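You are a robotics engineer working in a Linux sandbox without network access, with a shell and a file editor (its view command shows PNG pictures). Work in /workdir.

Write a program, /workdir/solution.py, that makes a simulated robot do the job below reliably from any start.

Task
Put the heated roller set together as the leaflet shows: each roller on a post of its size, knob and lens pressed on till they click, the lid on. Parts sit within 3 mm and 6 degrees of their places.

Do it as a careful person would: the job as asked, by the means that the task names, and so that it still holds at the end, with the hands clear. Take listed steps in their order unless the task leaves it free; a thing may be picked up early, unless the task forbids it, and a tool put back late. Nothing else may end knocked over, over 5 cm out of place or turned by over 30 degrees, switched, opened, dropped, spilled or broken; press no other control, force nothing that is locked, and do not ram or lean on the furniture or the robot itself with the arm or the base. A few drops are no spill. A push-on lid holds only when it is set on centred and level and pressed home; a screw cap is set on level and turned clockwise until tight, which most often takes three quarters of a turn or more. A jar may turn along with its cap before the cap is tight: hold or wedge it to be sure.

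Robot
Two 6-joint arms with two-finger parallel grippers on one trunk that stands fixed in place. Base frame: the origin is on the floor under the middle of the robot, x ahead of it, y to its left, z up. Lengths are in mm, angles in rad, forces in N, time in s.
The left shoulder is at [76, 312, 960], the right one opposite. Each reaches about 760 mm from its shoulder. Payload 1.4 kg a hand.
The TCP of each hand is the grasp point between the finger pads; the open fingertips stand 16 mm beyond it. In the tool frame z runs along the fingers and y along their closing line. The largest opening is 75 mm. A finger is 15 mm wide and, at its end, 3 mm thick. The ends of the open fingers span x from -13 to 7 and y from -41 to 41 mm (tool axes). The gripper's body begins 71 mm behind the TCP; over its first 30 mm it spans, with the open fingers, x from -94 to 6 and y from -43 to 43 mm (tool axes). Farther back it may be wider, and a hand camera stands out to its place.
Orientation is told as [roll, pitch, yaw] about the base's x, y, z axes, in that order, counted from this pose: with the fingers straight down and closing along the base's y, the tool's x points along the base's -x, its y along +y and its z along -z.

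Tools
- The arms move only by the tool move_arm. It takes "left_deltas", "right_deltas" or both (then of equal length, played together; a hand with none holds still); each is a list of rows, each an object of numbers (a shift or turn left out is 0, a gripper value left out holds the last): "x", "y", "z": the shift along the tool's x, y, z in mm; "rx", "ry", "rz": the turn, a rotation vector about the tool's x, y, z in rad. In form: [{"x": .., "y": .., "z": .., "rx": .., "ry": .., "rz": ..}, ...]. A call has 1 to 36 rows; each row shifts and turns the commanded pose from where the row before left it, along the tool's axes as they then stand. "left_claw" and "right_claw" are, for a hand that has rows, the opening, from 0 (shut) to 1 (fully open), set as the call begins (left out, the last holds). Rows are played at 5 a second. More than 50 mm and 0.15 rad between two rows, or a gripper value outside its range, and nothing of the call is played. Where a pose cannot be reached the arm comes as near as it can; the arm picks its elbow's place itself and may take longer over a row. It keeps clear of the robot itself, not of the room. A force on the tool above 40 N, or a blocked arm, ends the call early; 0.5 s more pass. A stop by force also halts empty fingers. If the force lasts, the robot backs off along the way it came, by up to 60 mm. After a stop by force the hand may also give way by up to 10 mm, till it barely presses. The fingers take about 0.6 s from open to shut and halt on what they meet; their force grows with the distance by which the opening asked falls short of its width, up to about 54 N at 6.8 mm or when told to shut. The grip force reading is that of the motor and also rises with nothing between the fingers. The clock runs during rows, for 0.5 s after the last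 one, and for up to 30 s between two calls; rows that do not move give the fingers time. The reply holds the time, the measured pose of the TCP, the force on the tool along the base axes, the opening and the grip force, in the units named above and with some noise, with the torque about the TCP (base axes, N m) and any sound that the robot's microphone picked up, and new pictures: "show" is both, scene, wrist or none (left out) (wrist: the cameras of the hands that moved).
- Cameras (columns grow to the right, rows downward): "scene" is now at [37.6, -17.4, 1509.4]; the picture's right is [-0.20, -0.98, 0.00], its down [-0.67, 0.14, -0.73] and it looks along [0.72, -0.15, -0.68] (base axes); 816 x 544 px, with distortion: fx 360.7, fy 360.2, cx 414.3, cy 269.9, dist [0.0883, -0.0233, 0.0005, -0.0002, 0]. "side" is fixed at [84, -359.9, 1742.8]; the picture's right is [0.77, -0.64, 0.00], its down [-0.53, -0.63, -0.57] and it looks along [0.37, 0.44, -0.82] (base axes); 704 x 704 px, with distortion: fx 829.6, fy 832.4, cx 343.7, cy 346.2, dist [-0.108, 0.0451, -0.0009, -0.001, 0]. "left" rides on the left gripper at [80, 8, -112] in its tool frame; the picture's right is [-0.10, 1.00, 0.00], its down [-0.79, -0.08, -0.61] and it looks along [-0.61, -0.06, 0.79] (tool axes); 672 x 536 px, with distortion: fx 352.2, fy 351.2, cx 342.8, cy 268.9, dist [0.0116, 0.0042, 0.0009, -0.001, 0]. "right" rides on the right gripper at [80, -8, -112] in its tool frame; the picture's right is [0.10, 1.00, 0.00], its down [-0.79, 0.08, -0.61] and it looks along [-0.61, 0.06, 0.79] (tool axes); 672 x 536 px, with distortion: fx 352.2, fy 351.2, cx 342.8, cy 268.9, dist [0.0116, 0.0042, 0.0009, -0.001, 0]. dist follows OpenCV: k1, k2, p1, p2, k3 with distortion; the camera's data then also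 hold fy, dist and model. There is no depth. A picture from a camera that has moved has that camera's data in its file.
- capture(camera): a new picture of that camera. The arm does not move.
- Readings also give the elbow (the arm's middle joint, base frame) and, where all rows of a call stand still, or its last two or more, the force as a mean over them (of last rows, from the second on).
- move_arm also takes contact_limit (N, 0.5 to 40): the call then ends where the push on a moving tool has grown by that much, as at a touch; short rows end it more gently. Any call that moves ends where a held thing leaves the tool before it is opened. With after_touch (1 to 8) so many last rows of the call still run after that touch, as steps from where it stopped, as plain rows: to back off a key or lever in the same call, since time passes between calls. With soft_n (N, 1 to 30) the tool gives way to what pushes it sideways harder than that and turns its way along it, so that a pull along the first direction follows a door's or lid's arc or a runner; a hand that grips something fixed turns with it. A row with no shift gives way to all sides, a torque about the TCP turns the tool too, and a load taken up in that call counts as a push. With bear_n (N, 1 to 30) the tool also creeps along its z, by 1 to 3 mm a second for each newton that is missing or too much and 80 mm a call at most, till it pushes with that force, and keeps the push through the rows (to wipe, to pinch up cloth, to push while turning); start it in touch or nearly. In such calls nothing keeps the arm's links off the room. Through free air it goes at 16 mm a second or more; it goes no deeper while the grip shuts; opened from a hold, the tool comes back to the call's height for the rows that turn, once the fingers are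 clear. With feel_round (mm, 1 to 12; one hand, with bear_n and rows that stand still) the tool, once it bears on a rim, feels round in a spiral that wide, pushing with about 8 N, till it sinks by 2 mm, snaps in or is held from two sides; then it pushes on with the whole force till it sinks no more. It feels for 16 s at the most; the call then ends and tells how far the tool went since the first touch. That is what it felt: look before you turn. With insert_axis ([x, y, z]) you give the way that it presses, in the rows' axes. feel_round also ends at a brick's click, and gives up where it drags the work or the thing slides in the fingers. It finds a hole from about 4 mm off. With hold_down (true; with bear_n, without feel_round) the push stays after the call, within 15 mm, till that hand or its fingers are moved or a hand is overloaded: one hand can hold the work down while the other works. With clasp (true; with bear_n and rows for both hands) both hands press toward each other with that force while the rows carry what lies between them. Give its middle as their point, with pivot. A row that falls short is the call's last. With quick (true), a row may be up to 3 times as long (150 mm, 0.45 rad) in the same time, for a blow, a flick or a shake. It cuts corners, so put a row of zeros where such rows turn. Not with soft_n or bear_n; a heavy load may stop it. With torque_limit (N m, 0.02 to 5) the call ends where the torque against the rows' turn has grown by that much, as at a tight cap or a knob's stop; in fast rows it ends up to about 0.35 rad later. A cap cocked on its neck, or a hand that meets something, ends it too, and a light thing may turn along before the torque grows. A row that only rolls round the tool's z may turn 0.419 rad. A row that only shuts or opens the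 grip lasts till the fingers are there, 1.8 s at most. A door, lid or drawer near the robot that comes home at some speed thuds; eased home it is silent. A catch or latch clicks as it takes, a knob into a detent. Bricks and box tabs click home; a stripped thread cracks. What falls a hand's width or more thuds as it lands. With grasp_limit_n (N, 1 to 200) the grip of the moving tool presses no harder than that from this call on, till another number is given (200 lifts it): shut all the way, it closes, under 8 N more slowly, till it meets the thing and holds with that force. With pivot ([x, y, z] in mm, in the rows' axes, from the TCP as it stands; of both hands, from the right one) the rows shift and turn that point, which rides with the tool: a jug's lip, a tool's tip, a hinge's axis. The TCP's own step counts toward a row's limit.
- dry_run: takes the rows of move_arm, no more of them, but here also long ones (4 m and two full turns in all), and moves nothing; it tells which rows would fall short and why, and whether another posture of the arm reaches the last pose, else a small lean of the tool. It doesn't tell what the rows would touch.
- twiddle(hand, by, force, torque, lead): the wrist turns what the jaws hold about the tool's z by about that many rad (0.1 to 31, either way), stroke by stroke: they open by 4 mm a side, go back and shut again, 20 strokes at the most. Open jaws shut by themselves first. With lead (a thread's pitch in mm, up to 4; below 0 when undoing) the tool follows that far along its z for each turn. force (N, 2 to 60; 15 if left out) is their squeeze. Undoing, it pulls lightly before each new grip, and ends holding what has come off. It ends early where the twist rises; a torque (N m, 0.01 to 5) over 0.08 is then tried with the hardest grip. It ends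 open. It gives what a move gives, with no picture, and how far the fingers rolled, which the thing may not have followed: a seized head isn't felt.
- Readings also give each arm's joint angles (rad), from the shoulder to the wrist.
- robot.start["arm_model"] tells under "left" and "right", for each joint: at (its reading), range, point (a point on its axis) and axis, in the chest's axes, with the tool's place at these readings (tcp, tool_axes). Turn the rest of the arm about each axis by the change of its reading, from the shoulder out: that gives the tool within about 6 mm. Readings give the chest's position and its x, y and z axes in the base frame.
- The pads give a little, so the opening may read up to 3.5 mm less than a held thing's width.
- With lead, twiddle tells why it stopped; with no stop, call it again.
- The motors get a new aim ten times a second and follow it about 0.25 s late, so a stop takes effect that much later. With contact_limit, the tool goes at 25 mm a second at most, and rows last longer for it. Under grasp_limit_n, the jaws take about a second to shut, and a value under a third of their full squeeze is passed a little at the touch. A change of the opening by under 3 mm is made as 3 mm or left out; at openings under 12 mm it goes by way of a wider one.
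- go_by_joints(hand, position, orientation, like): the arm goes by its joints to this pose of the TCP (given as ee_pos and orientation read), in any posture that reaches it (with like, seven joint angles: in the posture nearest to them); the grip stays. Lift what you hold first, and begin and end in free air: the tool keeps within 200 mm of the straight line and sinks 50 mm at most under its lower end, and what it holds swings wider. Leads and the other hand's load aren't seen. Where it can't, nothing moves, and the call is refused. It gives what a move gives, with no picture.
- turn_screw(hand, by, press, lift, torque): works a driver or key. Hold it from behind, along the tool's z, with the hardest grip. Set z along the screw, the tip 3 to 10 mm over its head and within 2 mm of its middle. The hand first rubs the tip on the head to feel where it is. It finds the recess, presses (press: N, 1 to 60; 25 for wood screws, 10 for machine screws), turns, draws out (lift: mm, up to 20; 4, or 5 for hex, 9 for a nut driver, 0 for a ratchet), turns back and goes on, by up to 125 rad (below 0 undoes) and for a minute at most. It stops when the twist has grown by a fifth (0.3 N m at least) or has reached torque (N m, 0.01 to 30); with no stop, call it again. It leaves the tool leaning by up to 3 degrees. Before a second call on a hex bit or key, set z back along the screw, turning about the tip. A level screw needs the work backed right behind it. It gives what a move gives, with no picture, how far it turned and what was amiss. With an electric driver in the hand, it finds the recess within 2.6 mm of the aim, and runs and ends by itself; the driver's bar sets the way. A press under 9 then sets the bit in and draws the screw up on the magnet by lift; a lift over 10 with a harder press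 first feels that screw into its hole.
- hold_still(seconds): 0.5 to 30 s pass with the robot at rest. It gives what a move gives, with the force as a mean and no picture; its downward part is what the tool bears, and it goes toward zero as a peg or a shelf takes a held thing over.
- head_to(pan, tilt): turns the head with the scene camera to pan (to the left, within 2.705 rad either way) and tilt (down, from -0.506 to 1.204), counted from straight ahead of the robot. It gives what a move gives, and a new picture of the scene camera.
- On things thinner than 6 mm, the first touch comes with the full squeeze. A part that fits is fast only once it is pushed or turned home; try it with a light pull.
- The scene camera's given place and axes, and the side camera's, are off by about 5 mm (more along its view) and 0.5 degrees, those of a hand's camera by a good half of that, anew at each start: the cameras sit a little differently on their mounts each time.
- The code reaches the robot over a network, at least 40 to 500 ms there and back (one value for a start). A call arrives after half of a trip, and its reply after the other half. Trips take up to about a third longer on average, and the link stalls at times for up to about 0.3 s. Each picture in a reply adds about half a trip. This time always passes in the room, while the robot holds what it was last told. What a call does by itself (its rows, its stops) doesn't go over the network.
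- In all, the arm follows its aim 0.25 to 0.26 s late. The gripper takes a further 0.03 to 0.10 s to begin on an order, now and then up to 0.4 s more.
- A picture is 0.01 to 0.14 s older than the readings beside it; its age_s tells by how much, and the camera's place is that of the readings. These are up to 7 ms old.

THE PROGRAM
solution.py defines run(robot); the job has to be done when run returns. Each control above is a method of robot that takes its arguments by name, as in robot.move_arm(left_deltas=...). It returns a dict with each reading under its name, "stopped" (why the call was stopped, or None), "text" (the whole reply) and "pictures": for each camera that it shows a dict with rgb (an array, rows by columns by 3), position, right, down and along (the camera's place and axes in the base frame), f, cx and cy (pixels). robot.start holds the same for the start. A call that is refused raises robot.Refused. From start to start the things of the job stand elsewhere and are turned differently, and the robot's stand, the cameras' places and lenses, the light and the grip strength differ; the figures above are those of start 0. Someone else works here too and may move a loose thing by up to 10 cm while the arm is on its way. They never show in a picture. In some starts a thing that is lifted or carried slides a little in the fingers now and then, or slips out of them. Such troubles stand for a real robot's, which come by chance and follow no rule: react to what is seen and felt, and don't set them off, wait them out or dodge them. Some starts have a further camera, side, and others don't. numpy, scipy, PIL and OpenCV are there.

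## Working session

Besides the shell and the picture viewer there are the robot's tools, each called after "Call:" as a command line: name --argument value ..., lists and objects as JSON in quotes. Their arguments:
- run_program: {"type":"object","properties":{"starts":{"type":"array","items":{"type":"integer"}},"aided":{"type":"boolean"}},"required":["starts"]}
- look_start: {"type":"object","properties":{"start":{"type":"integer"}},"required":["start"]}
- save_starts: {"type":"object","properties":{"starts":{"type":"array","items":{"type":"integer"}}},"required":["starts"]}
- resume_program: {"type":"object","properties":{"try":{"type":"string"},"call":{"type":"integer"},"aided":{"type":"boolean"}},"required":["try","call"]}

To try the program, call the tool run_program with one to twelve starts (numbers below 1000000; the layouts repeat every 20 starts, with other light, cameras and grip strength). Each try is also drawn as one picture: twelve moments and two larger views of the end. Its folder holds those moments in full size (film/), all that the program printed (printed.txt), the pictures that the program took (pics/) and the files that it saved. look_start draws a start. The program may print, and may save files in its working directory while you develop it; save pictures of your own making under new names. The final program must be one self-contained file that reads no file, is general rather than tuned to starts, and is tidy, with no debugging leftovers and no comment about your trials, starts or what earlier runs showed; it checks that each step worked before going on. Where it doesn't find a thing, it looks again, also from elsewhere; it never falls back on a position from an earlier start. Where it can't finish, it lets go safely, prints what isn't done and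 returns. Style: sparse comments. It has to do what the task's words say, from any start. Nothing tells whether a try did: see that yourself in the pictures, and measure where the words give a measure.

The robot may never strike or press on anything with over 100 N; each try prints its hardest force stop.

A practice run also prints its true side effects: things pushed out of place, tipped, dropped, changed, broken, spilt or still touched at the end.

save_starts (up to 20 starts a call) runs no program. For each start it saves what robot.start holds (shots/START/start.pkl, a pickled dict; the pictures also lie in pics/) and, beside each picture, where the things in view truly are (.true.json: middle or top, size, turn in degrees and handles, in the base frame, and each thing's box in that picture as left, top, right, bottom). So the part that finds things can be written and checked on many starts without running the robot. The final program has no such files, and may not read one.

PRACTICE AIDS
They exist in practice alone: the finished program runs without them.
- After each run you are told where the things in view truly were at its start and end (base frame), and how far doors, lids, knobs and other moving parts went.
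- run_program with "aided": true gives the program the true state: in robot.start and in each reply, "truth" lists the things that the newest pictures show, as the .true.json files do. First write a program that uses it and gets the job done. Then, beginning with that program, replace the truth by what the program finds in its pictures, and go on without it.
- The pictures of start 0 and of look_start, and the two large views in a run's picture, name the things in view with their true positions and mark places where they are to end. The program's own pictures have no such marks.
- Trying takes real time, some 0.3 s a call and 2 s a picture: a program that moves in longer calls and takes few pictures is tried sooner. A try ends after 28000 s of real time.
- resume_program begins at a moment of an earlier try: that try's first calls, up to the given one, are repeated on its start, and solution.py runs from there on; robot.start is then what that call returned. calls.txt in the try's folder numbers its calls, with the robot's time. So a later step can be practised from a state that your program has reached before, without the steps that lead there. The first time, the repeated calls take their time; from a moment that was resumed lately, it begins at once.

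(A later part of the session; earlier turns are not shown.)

Call:
run_program --starts '[66,67,68,69,70,71,72,73,74,75,76,77]'

```text
start 66: the program ran to its end; ended at 730 s after 333 calls; force stops 0; side effects: none; picture: runs/034_start66/film.png
truly, at the start (base frame, mm): large roller middle [503.0, 257.0, 779.0], turned 180.0 degrees; large roller middle [503.0, 187.0, 779.0], turned 180.0 degrees; medium roller middle [503.0, 119.0, 779.0], turned 180.0 degrees; medium roller middle [503.0, 55.0, 779.0], turned 180.0 degrees; small roller middle [503.0, -45.0, 779.0], turned 180.0 degrees; small roller middle [503.0, -103.0, 779.0], turned 180.0 degrees; pin cup middle [503.0, -197.0, 774.0], turned 180.0 degrees; roller lid middle [661.0, -110.0, 793.0], turned -90.0 degrees; heat knob middle [553.0, -140.0, 757.0], turned 180.0 degrees; lamp lens middle [563.0, -200.0, 758.0], turned 180.0 degrees; hair towel middle [576.0, 576.0, 763.0], its own corners [[556.0, 567.0, 745.0], [682.0, 479.0, 748.0], [667.0, 660.0, 745.0], [465.0, 712.0, 745.0]], 33% lying open
truly, at the end (base frame, mm): large roller middle [685.0, 228.0, 815.0], turned -158.0 degrees; large roller middle [624.0, 228.0, 815.0], turned -173.0 degrees; medium roller middle [685.0, 178.0, 815.0], turned -159.0 degrees; medium roller middle [625.0, 178.0, 815.0], turned -153.0 degrees; small roller middle [685.0, 134.0, 815.0], turned -147.0 degrees; small roller middle [624.0, 134.0, 815.0], turned -144.0 degrees; pin cup middle [654.0, 90.0, 810.0], turned -160.0 degrees; roller lid middle [655.0, 159.0, 829.0], turned -90.0 degrees; heat knob middle [573.0, 100.0, 793.0], turned -160.0 degrees; lamp lens middle [573.0, 235.0, 794.0], turned -131.0 degrees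; hair towel middle [576.0, 576.0, 763.0], its own corners [[556.0, 567.0, 745.0], [682.0, 479.0, 748.0], [667.0, 660.0, 745.0], [465.0, 712.0, 745.0]], 33% lying open
Trying again: the large roller is not where it was.
The roller set is put together.
calls 333 clock 730.2 real 1043 cpu 105

start 67: the program ran to its end; ended at 667 s after 307 calls; force stops 0; side effects: none; picture: runs/034_start67/film.png
truly, at the start (base frame, mm): large roller middle [503.0, 257.0, 779.0], turned 180.0 degrees; large roller middle [503.0, 187.0, 779.0], turned 180.0 degrees; medium roller middle [503.0, 119.0, 779.0], turned 180.0 degrees; medium roller middle [503.0, 55.0, 779.0], turned 180.0 degrees; small roller middle [503.0, -45.0, 779.0], turned 180.0 degrees; small roller middle [503.0, -103.0, 779.0], turned 180.0 degrees; pin cup middle [503.0, -197.0, 774.0], turned 180.0 degrees; roller lid middle [661.0, -110.0, 793.0], turned -90.0 degrees; heat knob middle [553.0, -140.0, 757.0], turned 180.0 degrees; lamp lens middle [563.0, -200.0, 758.0], turned 180.0 degrees; hair towel middle [576.0, 576.0, 763.0], its own corners [[556.0, 567.0, 745.0], [682.0, 479.0, 748.0], [667.0, 660.0, 745.0], [465.0, 712.0, 745.0]], 33% lying open
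truly, at the end (base frame, mm): large roller middle [684.0, 227.0, 815.0], turned 180.0 degrees; large roller middle [624.0, 228.0, 815.0], turned -173.0 degrees; medium roller middle [685.0, 178.0, 815.0], turned -158.0 degrees; medium roller middle [624.0, 178.0, 815.0], turned -152.0 degrees; small roller middle [684.0, 133.0, 815.0], turned -146.0 degrees; small roller middle [625.0, 134.0, 815.0], turned -134.0 degrees; pin cup middle [655.0, 90.0, 810.0], turned -106.0 degrees; roller lid middle [655.0, 159.0, 829.0], turned -90.0 degrees; heat knob middle [573.0, 100.0, 793.0], turned -134.0 degrees; lamp lens middle [573.0, 235.0, 794.0], turned -131.0 degrees; hair towel middle [576.0, 576.0, 763.0], its own corners [[556.0, 567.0, 745.0], [682.0, 479.0, 748.0], [667.0, 660.0, 745.0], [465.0, 712.0, 745.0]], 33% lying open
The roller set is put together.
calls 307 clock 666.5 real 985 cpu 96

start 68: the program ran to its end; ended at 784 s after 282 calls; force stops 1, the hardest at 40 N; side effects: none; picture: runs/034_start68/film.png
truly, at the start (base frame, mm): large roller middle [503.0, 257.0, 779.0], turned 180.0 degrees; large roller middle [503.0, 187.0, 779.0], turned 180.0 degrees; medium roller middle [503.0, 119.0, 779.0], turned 180.0 degrees; medium roller middle [503.0, 55.0, 779.0], turned 180.0 degrees; small roller middle [503.0, -45.0, 779.0], turned 180.0 degrees; small roller middle [503.0, -103.0, 779.0], turned 180.0 degrees; pin cup middle [503.0, -197.0, 774.0], turned 180.0 degrees; roller lid middle [661.0, -110.0, 793.0], turned -90.0 degrees; heat knob middle [553.0, -140.0, 757.0], turned 180.0 degrees; lamp lens middle [563.0, -200.0, 758.0], turned 180.0 degrees; green work board middle [575.0, 25.0, 744.0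], turned -90.0 degrees; roller heater middle [638.0, 160.0, 791.0], turned -90.0 degrees
truly, at the end (base frame, mm): large roller middle [685.0, 227.0, 815.0], turned 179.0 degrees; large roller middle [624.0, 228.0, 815.0], turned -174.0 degrees; medium roller middle [685.0, 177.0, 815.0], turned -160.0 degrees; medium roller middle [624.0, 177.0, 815.0], turned -154.0 degrees; small roller middle [685.0, 134.0, 815.0], turned -147.0 degrees; small roller middle [625.0, 134.0, 815.0], turned -144.0 degrees; pin cup middle [654.0, 90.0, 810.0], turned -160.0 degrees; roller lid middle [661.0, -110.0, 793.0], turned -90.0 degrees; heat knob middle [553.0, -140.0, 757.0], turned 180.0 degrees; lamp lens middle [574.0, 235.0, 794.0], turned -131.0 degrees; hair towel middle [576.0, 576.0, 763.0], its own corners [[556.0, 567.0, 745.0], [682.0, 479.0, 748.0], [667.0, 660.0, 745.0], [465.0, 712.0, 745.0]], 33% lying open
Trying again: the heater is not where it was.
Trying again: no hand can take the knob to its place.
Trying again: no hand can take the knob to its place.
Trying again: no hand can take the knob to its place.
Trying again: no hand can take the knob to its place.
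Trying again: no hand can take the knob to its place.
Trying again: no hand can take the knob to its place.
Stopped: no hand can take the knob to its place.
Not done: knob, lid.
calls 282 clock 784.3 real 1129 cpu 219

start 69: the program ran to its end; ended at 672 s after 309 calls; force stops 0; side effects: none; picture: runs/034_start69/film.png
truly, at the start (base frame, mm): large roller middle [503.0, 257.0, 779.0], turned 180.0 degrees; large roller middle [503.0, 187.0, 779.0], turned 180.0 degrees; medium roller middle [503.0, 119.0, 779.0], turned 180.0 degrees; medium roller middle [503.0, 55.0, 779.0], turned 180.0 degrees; small roller middle [503.0, -45.0, 779.0], turned 180.0 degrees; small roller middle [503.0, -103.0, 779.0], turned 180.0 degrees; pin cup middle [503.0, -197.0, 774.0], turned 180.0 degrees; roller lid middle [661.0, -110.0, 793.0], turned -90.0 degrees; heat knob middle [553.0, -140.0, 757.0], turned 180.0 degrees; lamp lens middle [563.0, -200.0, 758.0], turned 180.0 degrees; green work board middle [575.0, 25.0, 744.0], turned -90.0 degrees; roller heater middle [638.0, 160.0, 791.0], turned -90.0 degrees
truly, at the end (base frame, mm): large roller middle [684.0, 228.0, 815.0], turned 179.0 degrees; large roller middle [624.0, 228.0, 815.0], turned -173.0 degrees; medium roller middle [685.0, 178.0, 815.0], turned -159.0 degrees; medium roller middle [624.0, 178.0, 815.0], turned -153.0 degrees; small roller middle [685.0, 134.0, 815.0], turned -146.0 degrees; small roller middle [625.0, 134.0, 815.0], turned -134.0 degrees; pin cup middle [655.0, 90.0, 810.0], turned -104.0 degrees; roller lid middle [654.0, 160.0, 829.0], turned -90.0 degrees; heat knob middle [573.0, 100.0, 793.0], turned -160.0 degrees; lamp lens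 middle [573.0, 235.0, 794.0], turned -131.0 degrees
The roller set is put together.
calls 309 clock 671.6 real 987 cpu 91

start 70: the program ran to its end; ended at 725 s after 302 calls; force stops 0; side effects: none; picture: runs/034_start70/film.png
truly, at the start (base frame, mm): large roller middle [503.0, 257.0, 779.0], turned 180.0 degrees; large roller middle [503.0, 187.0, 779.0], turned 180.0 degrees; medium roller middle [503.0, 119.0, 779.0], turned 180.0 degrees; medium roller middle [503.0, 55.0, 779.0], turned 180.0 degrees; small roller middle [503.0, -45.0, 779.0], turned 180.0 degrees; small roller middle [503.0, -103.0, 779.0], turned 180.0 degrees; pin cup middle [503.0, -197.0, 774.0], turned 180.0 degrees; roller lid middle [661.0, -110.0, 793.0], turned -90.0 degrees; heat knob middle [553.0, -140.0, 757.0], turned 180.0 degrees; lamp lens middle [563.0, -200.0, 758.0], turned 180.0 degrees; green work board middle [575.0, 25.0, 744.0], turned -90.0 degrees; roller heater middle [638.0, 160.0, 791.0], turned -90.0 degrees
truly, at the end (base frame, mm): large roller middle [684.0, 227.0, 815.0], turned -180.0 degrees; large roller middle [624.0, 227.0, 815.0], turned -174.0 degrees; medium roller middle [685.0, 178.0, 815.0], turned -159.0 degrees; medium roller middle [624.0, 178.0, 815.0], turned -153.0 degrees; small roller middle [685.0, 134.0, 815.0], turned -147.0 degrees; small roller middle [625.0, 134.0, 815.0], turned -144.0 degrees; pin cup middle [654.0, 90.0, 810.0], turned -106.0 degrees; roller lid middle [655.0, 160.0, 829.0], turned -90.0 degrees; heat knob middle [573.0, 100.0, 793.0], turned -160.0 degrees; lamp lens middle [574.0, 235.0, 794.0], turned -130.0 degrees
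The roller set is put together.
calls 302 clock 724.7 real 1050 cpu 96

start 71: the program ran to its end; ended at 595 s after 291 calls; force stops 0; side effects: none; picture: runs/034_start71/film.png
truly, at the start (base frame, mm): large roller middle [503.0, 257.0, 779.0], turned 180.0 degrees; large roller middle [503.0, 187.0, 779.0], turned 180.0 degrees; medium roller middle [503.0, 119.0, 779.0], turned 180.0 degrees; medium roller middle [503.0, 55.0, 779.0], turned 180.0 degrees; small roller middle [503.0, -45.0, 779.0], turned 180.0 degrees; small roller middle [503.0, -103.0, 779.0], turned 180.0 degrees; pin cup middle [503.0, -197.0, 774.0], turned 180.0 degrees; roller lid middle [661.0, -110.0, 793.0], turned -90.0 degrees; heat knob middle [553.0, -140.0, 757.0], turned 180.0 degrees; lamp lens middle [563.0, -200.0, 758.0], turned 180.0 degrees; green work board middle [575.0, 25.0, 744.0], turned -90.0 degrees; roller heater middle [638.0, 160.0, 791.0], turned -90.0 degrees
truly, at the end (base frame, mm): large roller middle [685.0, 227.0, 815.0], turned 178.0 degrees; large roller middle [625.0, 228.0, 815.0], turned -173.0 degrees; medium roller middle [685.0, 178.0, 815.0], turned -159.0 degrees; medium roller middle [625.0, 178.0, 815.0], turned -153.0 degrees; small roller middle [685.0, 134.0, 815.0], turned -147.0 degrees; small roller middle [625.0, 134.0, 815.0], turned -144.0 degrees; pin cup middle [654.0, 89.0, 810.0], turned -120.0 degrees; roller lid middle [653.0, 160.0, 829.0], turned -90.0 degrees; heat knob middle [573.0, 100.0, 793.0], turned -161.0 degrees; lamp lens middle [573.0, 235.0, 794.0], turned -130.0 degrees
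Trying again: the lens is not where it was.
The roller set is put together.
calls 291 clock 594.9 real 909 cpu 96

start 72: the program ran to its end; ended at 695 s after 315 calls; force stops 0; side effects: none; picture: runs/034_start72/film.png
truly, at the start (base frame, mm): large roller middle [503.0, 257.0, 779.0], turned 180.0 degrees; large roller middle [503.0, 187.0, 779.0], turned 180.0 degrees; medium roller middle [503.0, 119.0, 779.0], turned 180.0 degrees; medium roller middle [503.0, 55.0, 779.0], turned 180.0 degrees; small roller middle [503.0, -45.0, 779.0], turned 180.0 degrees; small roller middle [503.0, -103.0, 779.0], turned 180.0 degrees; pin cup middle [503.0, -197.0, 774.0], turned 180.0 degrees; roller lid middle [661.0, -110.0, 793.0], turned -90.0 degrees; heat knob middle [553.0, -140.0, 757.0], turned 180.0 degrees; lamp lens middle [563.0, -200.0, 758.0], turned 180.0 degrees; hair towel middle [576.0, 576.0, 763.0], its own corners [[556.0, 567.0, 745.0], [682.0, 479.0, 748.0], [667.0, 660.0, 745.0], [465.0, 712.0, 745.0]], 33% lying open
truly, at the end (base frame, mm): large roller middle [684.0, 228.0, 815.0], turned 178.0 degrees; large roller middle [625.0, 228.0, 815.0], turned -173.0 degrees; medium roller middle [685.0, 178.0, 815.0], turned -159.0 degrees; medium roller middle [624.0, 178.0, 815.0], turned -152.0 degrees; small roller middle [685.0, 134.0, 815.0], turned -146.0 degrees; small roller middle [625.0, 134.0, 815.0], turned -144.0 degrees; pin cup middle [654.0, 91.0, 810.0], turned -104.0 degrees; roller lid middle [655.0, 160.0, 829.0], turned -90.0 degrees; heat knob middle [573.0, 100.0, 793.0], turned -159.0 degrees; lamp lens middle [573.0, 235.0, 794.0], turned -132.0 degrees; hair towel middle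 [576.0, 576.0, 763.0], its own corners [[556.0, 567.0, 745.0], [682.0, 479.0, 748.0], [667.0, 660.0, 745.0], [465.0, 712.0, 745.0]], 33% lying open
The roller set is put together.
calls 315 clock 694.8 real 995 cpu 106

start 73: the program ran to its end; ended at 807 s after 370 calls; force stops 0; side effects: none; picture: runs/034_start73/film.png
truly, at the start (base frame, mm): large roller middle [503.0, 257.0, 779.0], turned 180.0 degrees; large roller middle [503.0, 187.0, 779.0], turned 180.0 degrees; medium roller middle [503.0, 119.0, 779.0], turned 180.0 degrees; medium roller middle [503.0, 55.0, 779.0], turned 180.0 degrees; small roller middle [503.0, -45.0, 779.0], turned 180.0 degrees; small roller middle [503.0, -103.0, 779.0], turned 180.0 degrees; pin cup middle [503.0, -197.0, 774.0], turned 180.0 degrees; roller lid middle [661.0, -110.0, 793.0], turned -90.0 degrees; heat knob middle [553.0, -140.0, 757.0], turned 180.0 degrees; lamp lens middle [563.0, -200.0, 758.0], turned 180.0 degrees; green work board middle [575.0, 25.0, 744.0], turned -90.0 degrees; roller heater middle [638.0, 160.0, 791.0], turned -90.0 degrees
truly, at the end (base frame, mm): large roller middle [684.0, 228.0, 815.0], turned 177.0 degrees; large roller middle [625.0, 228.0, 815.0], turned -174.0 degrees; medium roller middle [685.0, 178.0, 815.0], turned -159.0 degrees; medium roller middle [625.0, 178.0, 815.0], turned -153.0 degrees; small roller middle [685.0, 134.0, 815.0], turned -146.0 degrees; small roller middle [625.0, 134.0, 815.0], turned -144.0 degrees; pin cup middle [655.0, 89.0, 810.0], turned -125.0 degrees; roller lid middle [654.0, 159.0, 829.0], turned -90.0 degrees; heat knob middle [574.0, 100.0, 793.0], turned -161.0 degrees; lamp lens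 middle [574.0, 235.0, 794.0], turned -131.0 degrees
Trying again: the lid has slipped out.
The roller set is put together.
calls 370 clock 807.3 real 1172 cpu 110

start 74: the program ran to its end; ended at 639 s after 309 calls; force stops 0; side effects: none; picture: runs/034_start74/film.png
truly, at the start (base frame, mm): large roller middle [503.0, 257.0, 779.0], turned 180.0 degrees; large roller middle [503.0, 187.0, 779.0], turned 180.0 degrees; medium roller middle [503.0, 119.0, 779.0], turned 180.0 degrees; medium roller middle [503.0, 55.0, 779.0], turned 180.0 degrees; small roller middle [503.0, -45.0, 779.0], turned 180.0 degrees; small roller middle [503.0, -103.0, 779.0], turned 180.0 degrees; pin cup middle [503.0, -197.0, 774.0], turned 180.0 degrees; roller lid middle [661.0, -110.0, 793.0], turned -90.0 degrees; heat knob middle [553.0, -140.0, 757.0], turned 180.0 degrees; lamp lens middle [563.0, -200.0, 758.0], turned 180.0 degrees; green work board middle [575.0, 25.0, 744.0], turned -90.0 degrees; roller heater middle [638.0, 160.0, 791.0], turned -90.0 degrees
truly, at the end (base frame, mm): large roller middle [684.0, 228.0, 815.0], turned 179.0 degrees; large roller middle [625.0, 228.0, 815.0], turned -173.0 degrees; medium roller middle [685.0, 178.0, 815.0], turned -159.0 degrees; medium roller middle [624.0, 178.0, 815.0], turned -153.0 degrees; small roller middle [685.0, 134.0, 815.0], turned -146.0 degrees; small roller middle [625.0, 134.0, 815.0], turned -143.0 degrees; pin cup middle [654.0, 90.0, 810.0], turned -121.0 degrees; roller lid middle [654.0, 161.0, 829.0], turned -90.0 degrees; heat knob middle [573.0, 100.0, 793.0], turned -160.0 degrees; lamp lens middle [573.0, 235.0, 794.0], turned -131.0 degrees
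The roller set is put together.
calls 309 clock 638.7 real 1000 cpu 92

start 75: the program ran to its end; ended at 659 s after 330 calls; force stops 0; side effects: none; picture: runs/034_start75/film.png
truly, at the start (base frame, mm): large roller middle [503.0, 257.0, 779.0], turned 180.0 degrees; large roller middle [503.0, 187.0, 779.0], turned 180.0 degrees; medium roller middle [503.0, 119.0, 779.0], turned 180.0 degrees; medium roller middle [503.0, 55.0, 779.0], turned 180.0 degrees; small roller middle [503.0, -45.0, 779.0], turned 180.0 degrees; small roller middle [503.0, -103.0, 779.0], turned 180.0 degrees; pin cup middle [503.0, -197.0, 774.0], turned 180.0 degrees; roller lid middle [661.0, -110.0, 793.0], turned -90.0 degrees; heat knob middle [553.0, -140.0, 757.0], turned 180.0 degrees; lamp lens middle [563.0, -200.0, 758.0], turned 180.0 degrees; hair towel middle [576.0, 576.0, 763.0], its own corners [[556.0, 567.0, 745.0], [682.0, 479.0, 748.0], [667.0, 660.0, 745.0], [465.0, 712.0, 745.0]], 33% lying open
truly, at the end (base frame, mm): large roller middle [684.0, 227.0, 815.0], turned -177.0 degrees; large roller middle [625.0, 228.0, 815.0], turned -175.0 degrees; medium roller middle [684.0, 178.0, 815.0], turned -160.0 degrees; medium roller middle [625.0, 178.0, 815.0], turned -153.0 degrees; small roller middle [685.0, 134.0, 815.0], turned -148.0 degrees; small roller middle [624.0, 134.0, 815.0], turned -145.0 degrees; pin cup middle [655.0, 90.0, 810.0], turned -107.0 degrees; roller lid middle [654.0, 159.0, 829.0], turned -90.0 degrees; heat knob middle [574.0, 100.0, 793.0], turned -160.0 degrees; lamp lens middle [574.0, 235.0, 794.0], turned -126.0 degrees; hair towel middle [576.0, 576.0, 763.0], its own corners [[556.0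, 567.0, 745.0], [682.0, 479.0, 748.0], [667.0, 660.0, 745.0], [465.0, 712.0, 745.0]], 33% lying open
The roller set is put together.
calls 330 clock 658.9 real 977 cpu 98

start 76: the program ran to its end; ended at 712 s after 311 calls; force stops 0; side effects: none; picture: runs/034_start76/film.png
truly, at the start (base frame, mm): large roller middle [503.0, 257.0, 779.0], turned 180.0 degrees; large roller middle [503.0, 187.0, 779.0], turned 180.0 degrees; medium roller middle [503.0, 119.0, 779.0], turned 180.0 degrees; medium roller middle [503.0, 55.0, 779.0], turned 180.0 degrees; small roller middle [503.0, -45.0, 779.0], turned 180.0 degrees; small roller middle [503.0, -103.0, 779.0], turned 180.0 degrees; pin cup middle [503.0, -197.0, 774.0], turned 180.0 degrees; roller lid middle [661.0, -110.0, 793.0], turned -90.0 degrees; heat knob middle [553.0, -140.0, 757.0], turned 180.0 degrees; lamp lens middle [563.0, -200.0, 758.0], turned 180.0 degrees; green work board middle [575.0, 25.0, 744.0], turned -90.0 degrees; roller heater middle [638.0, 160.0, 791.0], turned -90.0 degrees
truly, at the end (base frame, mm): large roller middle [684.0, 228.0, 815.0], turned 177.0 degrees; large roller middle [625.0, 228.0, 815.0], turned -174.0 degrees; medium roller middle [685.0, 178.0, 815.0], turned -159.0 degrees; medium roller middle [625.0, 178.0, 815.0], turned -153.0 degrees; small roller middle [685.0, 134.0, 815.0], turned -147.0 degrees; small roller middle [625.0, 134.0, 815.0], turned -144.0 degrees; pin cup middle [655.0, 90.0, 810.0], turned -106.0 degrees; roller lid middle [654.0, 160.0, 829.0], turned -90.0 degrees; heat knob middle [573.0, 100.0, 793.0], turned -161.0 degrees; lamp lens middle [573.0, 235.0, 794.0], turned -129.0 degrees
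The roller set is put together.
calls 311 clock 711.5 real 992 cpu 92

start 77: the program ran to its end; ended at 816 s after 368 calls; force stops 0; side effects: none; picture: runs/034_start77/film.png
truly, at the start (base frame, mm): large roller middle [503.0, 257.0, 779.0], turned 180.0 degrees; large roller middle [503.0, 187.0, 779.0], turned 180.0 degrees; medium roller middle [503.0, 119.0, 779.0], turned 180.0 degrees; medium roller middle [503.0, 55.0, 779.0], turned 180.0 degrees; small roller middle [503.0, -45.0, 779.0], turned 180.0 degrees; small roller middle [503.0, -103.0, 779.0], turned 180.0 degrees; pin cup middle [503.0, -197.0, 774.0], turned 180.0 degrees; roller lid middle [661.0, -110.0, 793.0], turned -90.0 degrees; heat knob middle [553.0, -140.0, 757.0], turned 180.0 degrees; lamp lens middle [563.0, -200.0, 758.0], turned 180.0 degrees; hair towel middle [576.0, 576.0, 763.0], its own corners [[556.0, 567.0, 745.0], [682.0, 479.0, 748.0], [667.0, 660.0, 745.0], [465.0, 712.0, 745.0]], 33% lying open
truly, at the end (base frame, mm): large roller middle [685.0, 228.0, 815.0], turned 180.0 degrees; large roller middle [625.0, 228.0, 815.0], turned -173.0 degrees; medium roller middle [685.0, 178.0, 815.0], turned -158.0 degrees; medium roller middle [625.0, 178.0, 815.0], turned -154.0 degrees; small roller middle [685.0, 134.0, 815.0], turned -147.0 degrees; small roller middle [625.0, 134.0, 815.0], turned 80.0 degrees; pin cup middle [655.0, 90.0, 810.0], turned -107.0 degrees; roller lid middle [655.0, 160.0, 829.0], turned -90.0 degrees; heat knob middle [574.0, 100.0, 793.0], turned -161.0 degrees; lamp lens middle [574.0, 235.0, 794.0], turned -129.0 degrees; hair towel middle [576.0, 576.0, 763.0], its own corners [[556.0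, 567.0, 745.0], [682.0, 479.0, 748.0], [667.0, 660.0, 745.0], [465.0, 712.0, 745.0]], 33% lying open
Trying again: the small roller has slipped out.
Trying again: the lid has slipped out.
The roller set is put together.
calls 368 clock 815.9 real 1135 cpu 117
```

```bash
cd /workdir && sed -n '/plan knob/,$p' runs/034_start68/log.txt | cut -c1-210 | head -40; grep -n "STOPPED" -B8 runs/034_start68/log.txt | cut -c1-200 | head -30
```

```text
171-    look #239 l [-10.8 -12.   -1.9   0.6  -4.   -0.4] [-0.  -2.2  2.1] hea:33/1.0 lar:37/1.0 med:2/1.0 med:57/0.9 len:25/1.0 lid:40/0.0
172-    align [ 0.1 -0.7 -1.8] None
173-    press 5 [-0.8 -0.1  3.8] False [ 0.9 -2.8  1.2]
174-    press 17 [-1.1  0.5 15.3] False [ 0.9 -3.1 -1.8]
175-    press 20 [-4.6  0.8 18.7] False [ 2.3 -3.2 -2.1]
176-    press 20 [-4.5  1.1 18.7] False [ 3.4 -3.6 -1.5]
177-    press 22 [-2.3 -1.4 22.5] False [ 2.8  0.2 -2.5]
178-    press 22 [-3.1  1.9 21.4] False [ 3.1 -5.9 -2.1]
179:   #248 STOPPED stopped in row 4 (left hand): the force on the tool passed its limit at 40 N (the readings are from after the stop); the commanded pose is now the mea
```

```bash
cd /workdir && sed -n '150,215p' runs/034_start68/log.txt | cut -c1-230
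```

```text
    look #210 r [ 14.1 -17.9   3.5   0.6   2.7   3.1] [ 2.7 -1.9  2.2] hea:26/0.9 lar:28/1.0 med:6/1.0 len:39/0.9 lid:73/0.1
plan lens left 4.6 [ 28.  -19.8  -7.5] False
    look #213 l [-11.3  -8.1  -2.7   0.5  -4.2  -0.5] [-0.4  1.   0.7] hea:33/0.9 lar:9/1.0 lar:50/0.9 med:15/1.0 len:39/0.8 kno:26/1.0 lid:66/0.0
    look #215 l [-11.4  -8.6  -2.6   0.6  -4.2  -0.5] [-0.4  0.5  0.9] hea:35/0.8 lar:4/1.0 lar:43/0.9 med:1/1.0 len:42/0.9 kno:26/1.0 lid:48/0.0
    align [ 0.1 -0.3 -1.4] None
    grasp miss [ 0.3 -0.1 -0.2]
    opening 12.4
    look #220 l [-11.2  -7.7  -3.4   0.4  -4.1  -0.6] [-0.2  1.4 -0. ] hea:35/0.7 lar:42/1.0 len:22/0.7 kno:22/1.0 lid:52/0.1
    look #222 l [-11.7 -10.1  -2.8   0.5  -4.2  -0.5] [-1.  -0.3  1. ] hea:41/1.0 lar:1/1.0 lar:10/1.0 med:50/1.0 len:22/0.5 lid:47/0.0
    look #225 l [-11.9 -11.4  -2.9   0.7  -4.1  -0.4] [-1.  -1.7  0.9] hea:33/1.0 med:42/1.0 len:22/0.8 lid:42/0.0
    align [0.6 0.1 0.1] None
    dipped [ 0.6 -0.8 -8.7]
    down [ 0.9 -2.3  0.6] [-0.   0.3] [-1.6 -0.   7. ]
    look #232 l [-11.1  -9.6  -2.    0.6  -4.   -0.6] [-0.3  0.2  1.8] hea:31/1.0 lar:22/0.8 lar:105/0.9 med:7/0.4 med:36/1.0 len:23/1.0 lid:47/0.0
    seated? [ 1.6 -0.2  0.9] [-0.6 -0.2] 47.0 (np.int64(23), np.float64(1.0))
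    seated? [ 1.6 -0.2  0.9] [-0.6 -0.2] 47.0 (np.int64(23), np.float64(1.0))
    seated? [ 1.6 -0.2  0.9] [-0.6 -0.2] 47.0 (np.int64(23), np.float64(1.0))
plan press left 24.0 -7.577565453716068
    look #234 l [-11.2 -11.2  -2.3   0.5  -4.1  -0.4] [-0.5 -1.4  1.8] hea:32/0.9 lar:7/1.0 lar:61/1.0 med:7/1.0 med:85/0.9 sma:3/1.0 len:25/1.0 lid:58/0.1
    look #236 l [-10.8 -11.7  -1.9   0.4  -4.1  -0.3] [-0.1 -1.9  2. ] hea:33/1.0 lar:32/1.0 med:1/1.0 med:54/0.9 len:25/1.0 lid:41/0.0
    align [-1.5 -1.2 -2.4] None
    look #239 l [-10.8 -12.   -1.9   0.6  -4.   -0.4] [-0.  -2.2  2.1] hea:33/1.0 lar:37/1.0 med:2/1.0 med:57/0.9 len:25/1.0 lid:40/0.0
    align [ 0.1 -0.7 -1.8] None
    press 5 [-0.8 -0.1  3.8] False [ 0.9 -2.8  1.2]
    press 17 [-1.1  0.5 15.3] False [ 0.9 -3.1 -1.8]
    press 20 [-4.6  0.8 18.7] False [ 2.3 -3.2 -2.1]
    press 20 [-4.5  1.1 18.7] False [ 3.4 -3.6 -1.5]
    press 22 [-2.3 -1.4 22.5] False [ 2.8  0.2 -2.5]
    press 22 [-3.1  1.9 21.4] False [ 3.1 -5.9 -2.1]
   #248 STOPPED stopped in row 4 (left hand): the force on the tool passed its limit at 40 N (the readings are from after the stop); the commanded pose is now the mea
   #248 heard snap
    press 26 [-2.   1.4  2.4] True [ 7.8 -6.2 -8.8]
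    look #251 l [-10.6  -9.4  -1.8   0.3  -4.   -0.5] [0.1 0.5 2.1] hea:32/1.0 lar:8/1.0 lar:58/0.9 med:5/1.0 med:77/0.9 sma:2/1.0 len:25/0.9 lid:57/0.1
    seated? [0.3 0.6 1.4] [-1.9 -2.8] 47.5 (np.int64(25), np.float64(0.92))
    seated? [0.3 0.6 1.4] [-1.9 -2.8] 47.5 (np.int64(25), np.float64(0.92))
Trying again: no hand can take the knob to its place.
    look #254 l [-11.3  -9.8  -1.1   0.2  -4.1  -0.4] [-1.  -0.7  2.7] hea:16/0.9 lar:42/0.9 lar:68/0.9 med:4/1.0 med:40/0.9 len:15/0.9 kno:24/1.0 lid:194/0.0
Trying again: no hand can take the knob to its place.
    look #256 l [-10.9 -11.3  -1.    0.2  -4.   -0.2] [-0.7 -2.2  2.7] hea:16/0.9 lar:42/0.9 lar:68/0.9 med:1/0.0 med:33/1.0 len:15/1.0 kno:24/1.0 lid:188/0.0
    look #259 r [  7.3 -12.3  -0.5   0.1   2.1   4.1] [-1.2 -0.4 -1.6] hea:18/1.0 lar:9/0.9 len:11/0.9 lid:55/0.0
      try knob [ 551.9 -151.1  748.7] False 37.0 0.97
    look #261 r [ 9.9 -4.5 -0.3 -1.   1.4  4.1] [-1.9  1.2 -0. ] kno:36/1.0 lid:40/0.0
Trying again: no hand can take the knob to its place.
    look #264 l [-10.8  -8.6  -1.6  -0.   -4.2  -0.6] [-0.3  0.6  1.9] hea:18/1.0 lar:42/0.9 lar:69/0.9 med:32/0.9 len:14/1.0 kno:24/1.0 lid:189/0.0
Trying again: no hand can take the knob to its place.
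    look #266 l [-10.5 -12.1  -1.2   0.4  -4.1  -0.3] [ 0.  -2.9  2.4] hea:16/0.9 lar:41/0.9 lar:68/0.9 med:4/1.0 med:40/0.9 len:15/0.9 kno:24/1.0 lid:189/0.0
    look #269 r [  6.7 -12.2  -0.1  -0.1   1.9   4.1] [-1.2 -0.7 -1.1] hea:18/1.0 lar:8/1.0 len:11/1.0 lid:55/0.0
      try knob [ 552.  -150.7  749. ] False 37.0 1.0
    look #271 r [ 9.4 -4.5 -1.5 -0.9  1.2  4.2] [-1.8  1.  -1. ] kno:36/0.9 lid:41/0.0
Trying again: no hand can take the knob to its place.
    look #274 l [-10.8  -9.2  -1.9   0.3  -4.2  -0.6] [-0.2  0.1  1.5] hea:18/1.0 lar:41/0.9 lar:67/0.9 med:1/0.0 med:34/0.9 len:14/1.0 kno:24/1.0 lid:190/0.0
Trying again: no hand can take the knob to its place.
    look #276 l [-10.8 -11.8  -1.5   0.3  -4.1  -0.2] [-0.1 -2.6  2.1] hea:18/1.0 lar:41/0.9 lar:67/0.9 med:3/0.7 med:37/0.9 len:14/0.9 kno:24/1.0 lid:192/0.0
    look #279 r [  6.8 -12.   -0.6  -0.1   1.9   4.1] [-0.7 -0.6 -1.5] hea:18/1.0 lar:6/1.0 len:11/0.9 lid:51/0.0
      try knob [ 551.6 -150.8  749.2] False 37.0 0.95
    look #281 r [ 9.9 -4.5 -1.7 -1.1  1.2  4.1] [-1.2  0.9 -0.8] kno:36/0.9 lid:42/0.0
Stopped: no hand can take the knob to its place.
Not done: knob, lid.
calls 282 clock 784.3 real 1129 cpu 219
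```

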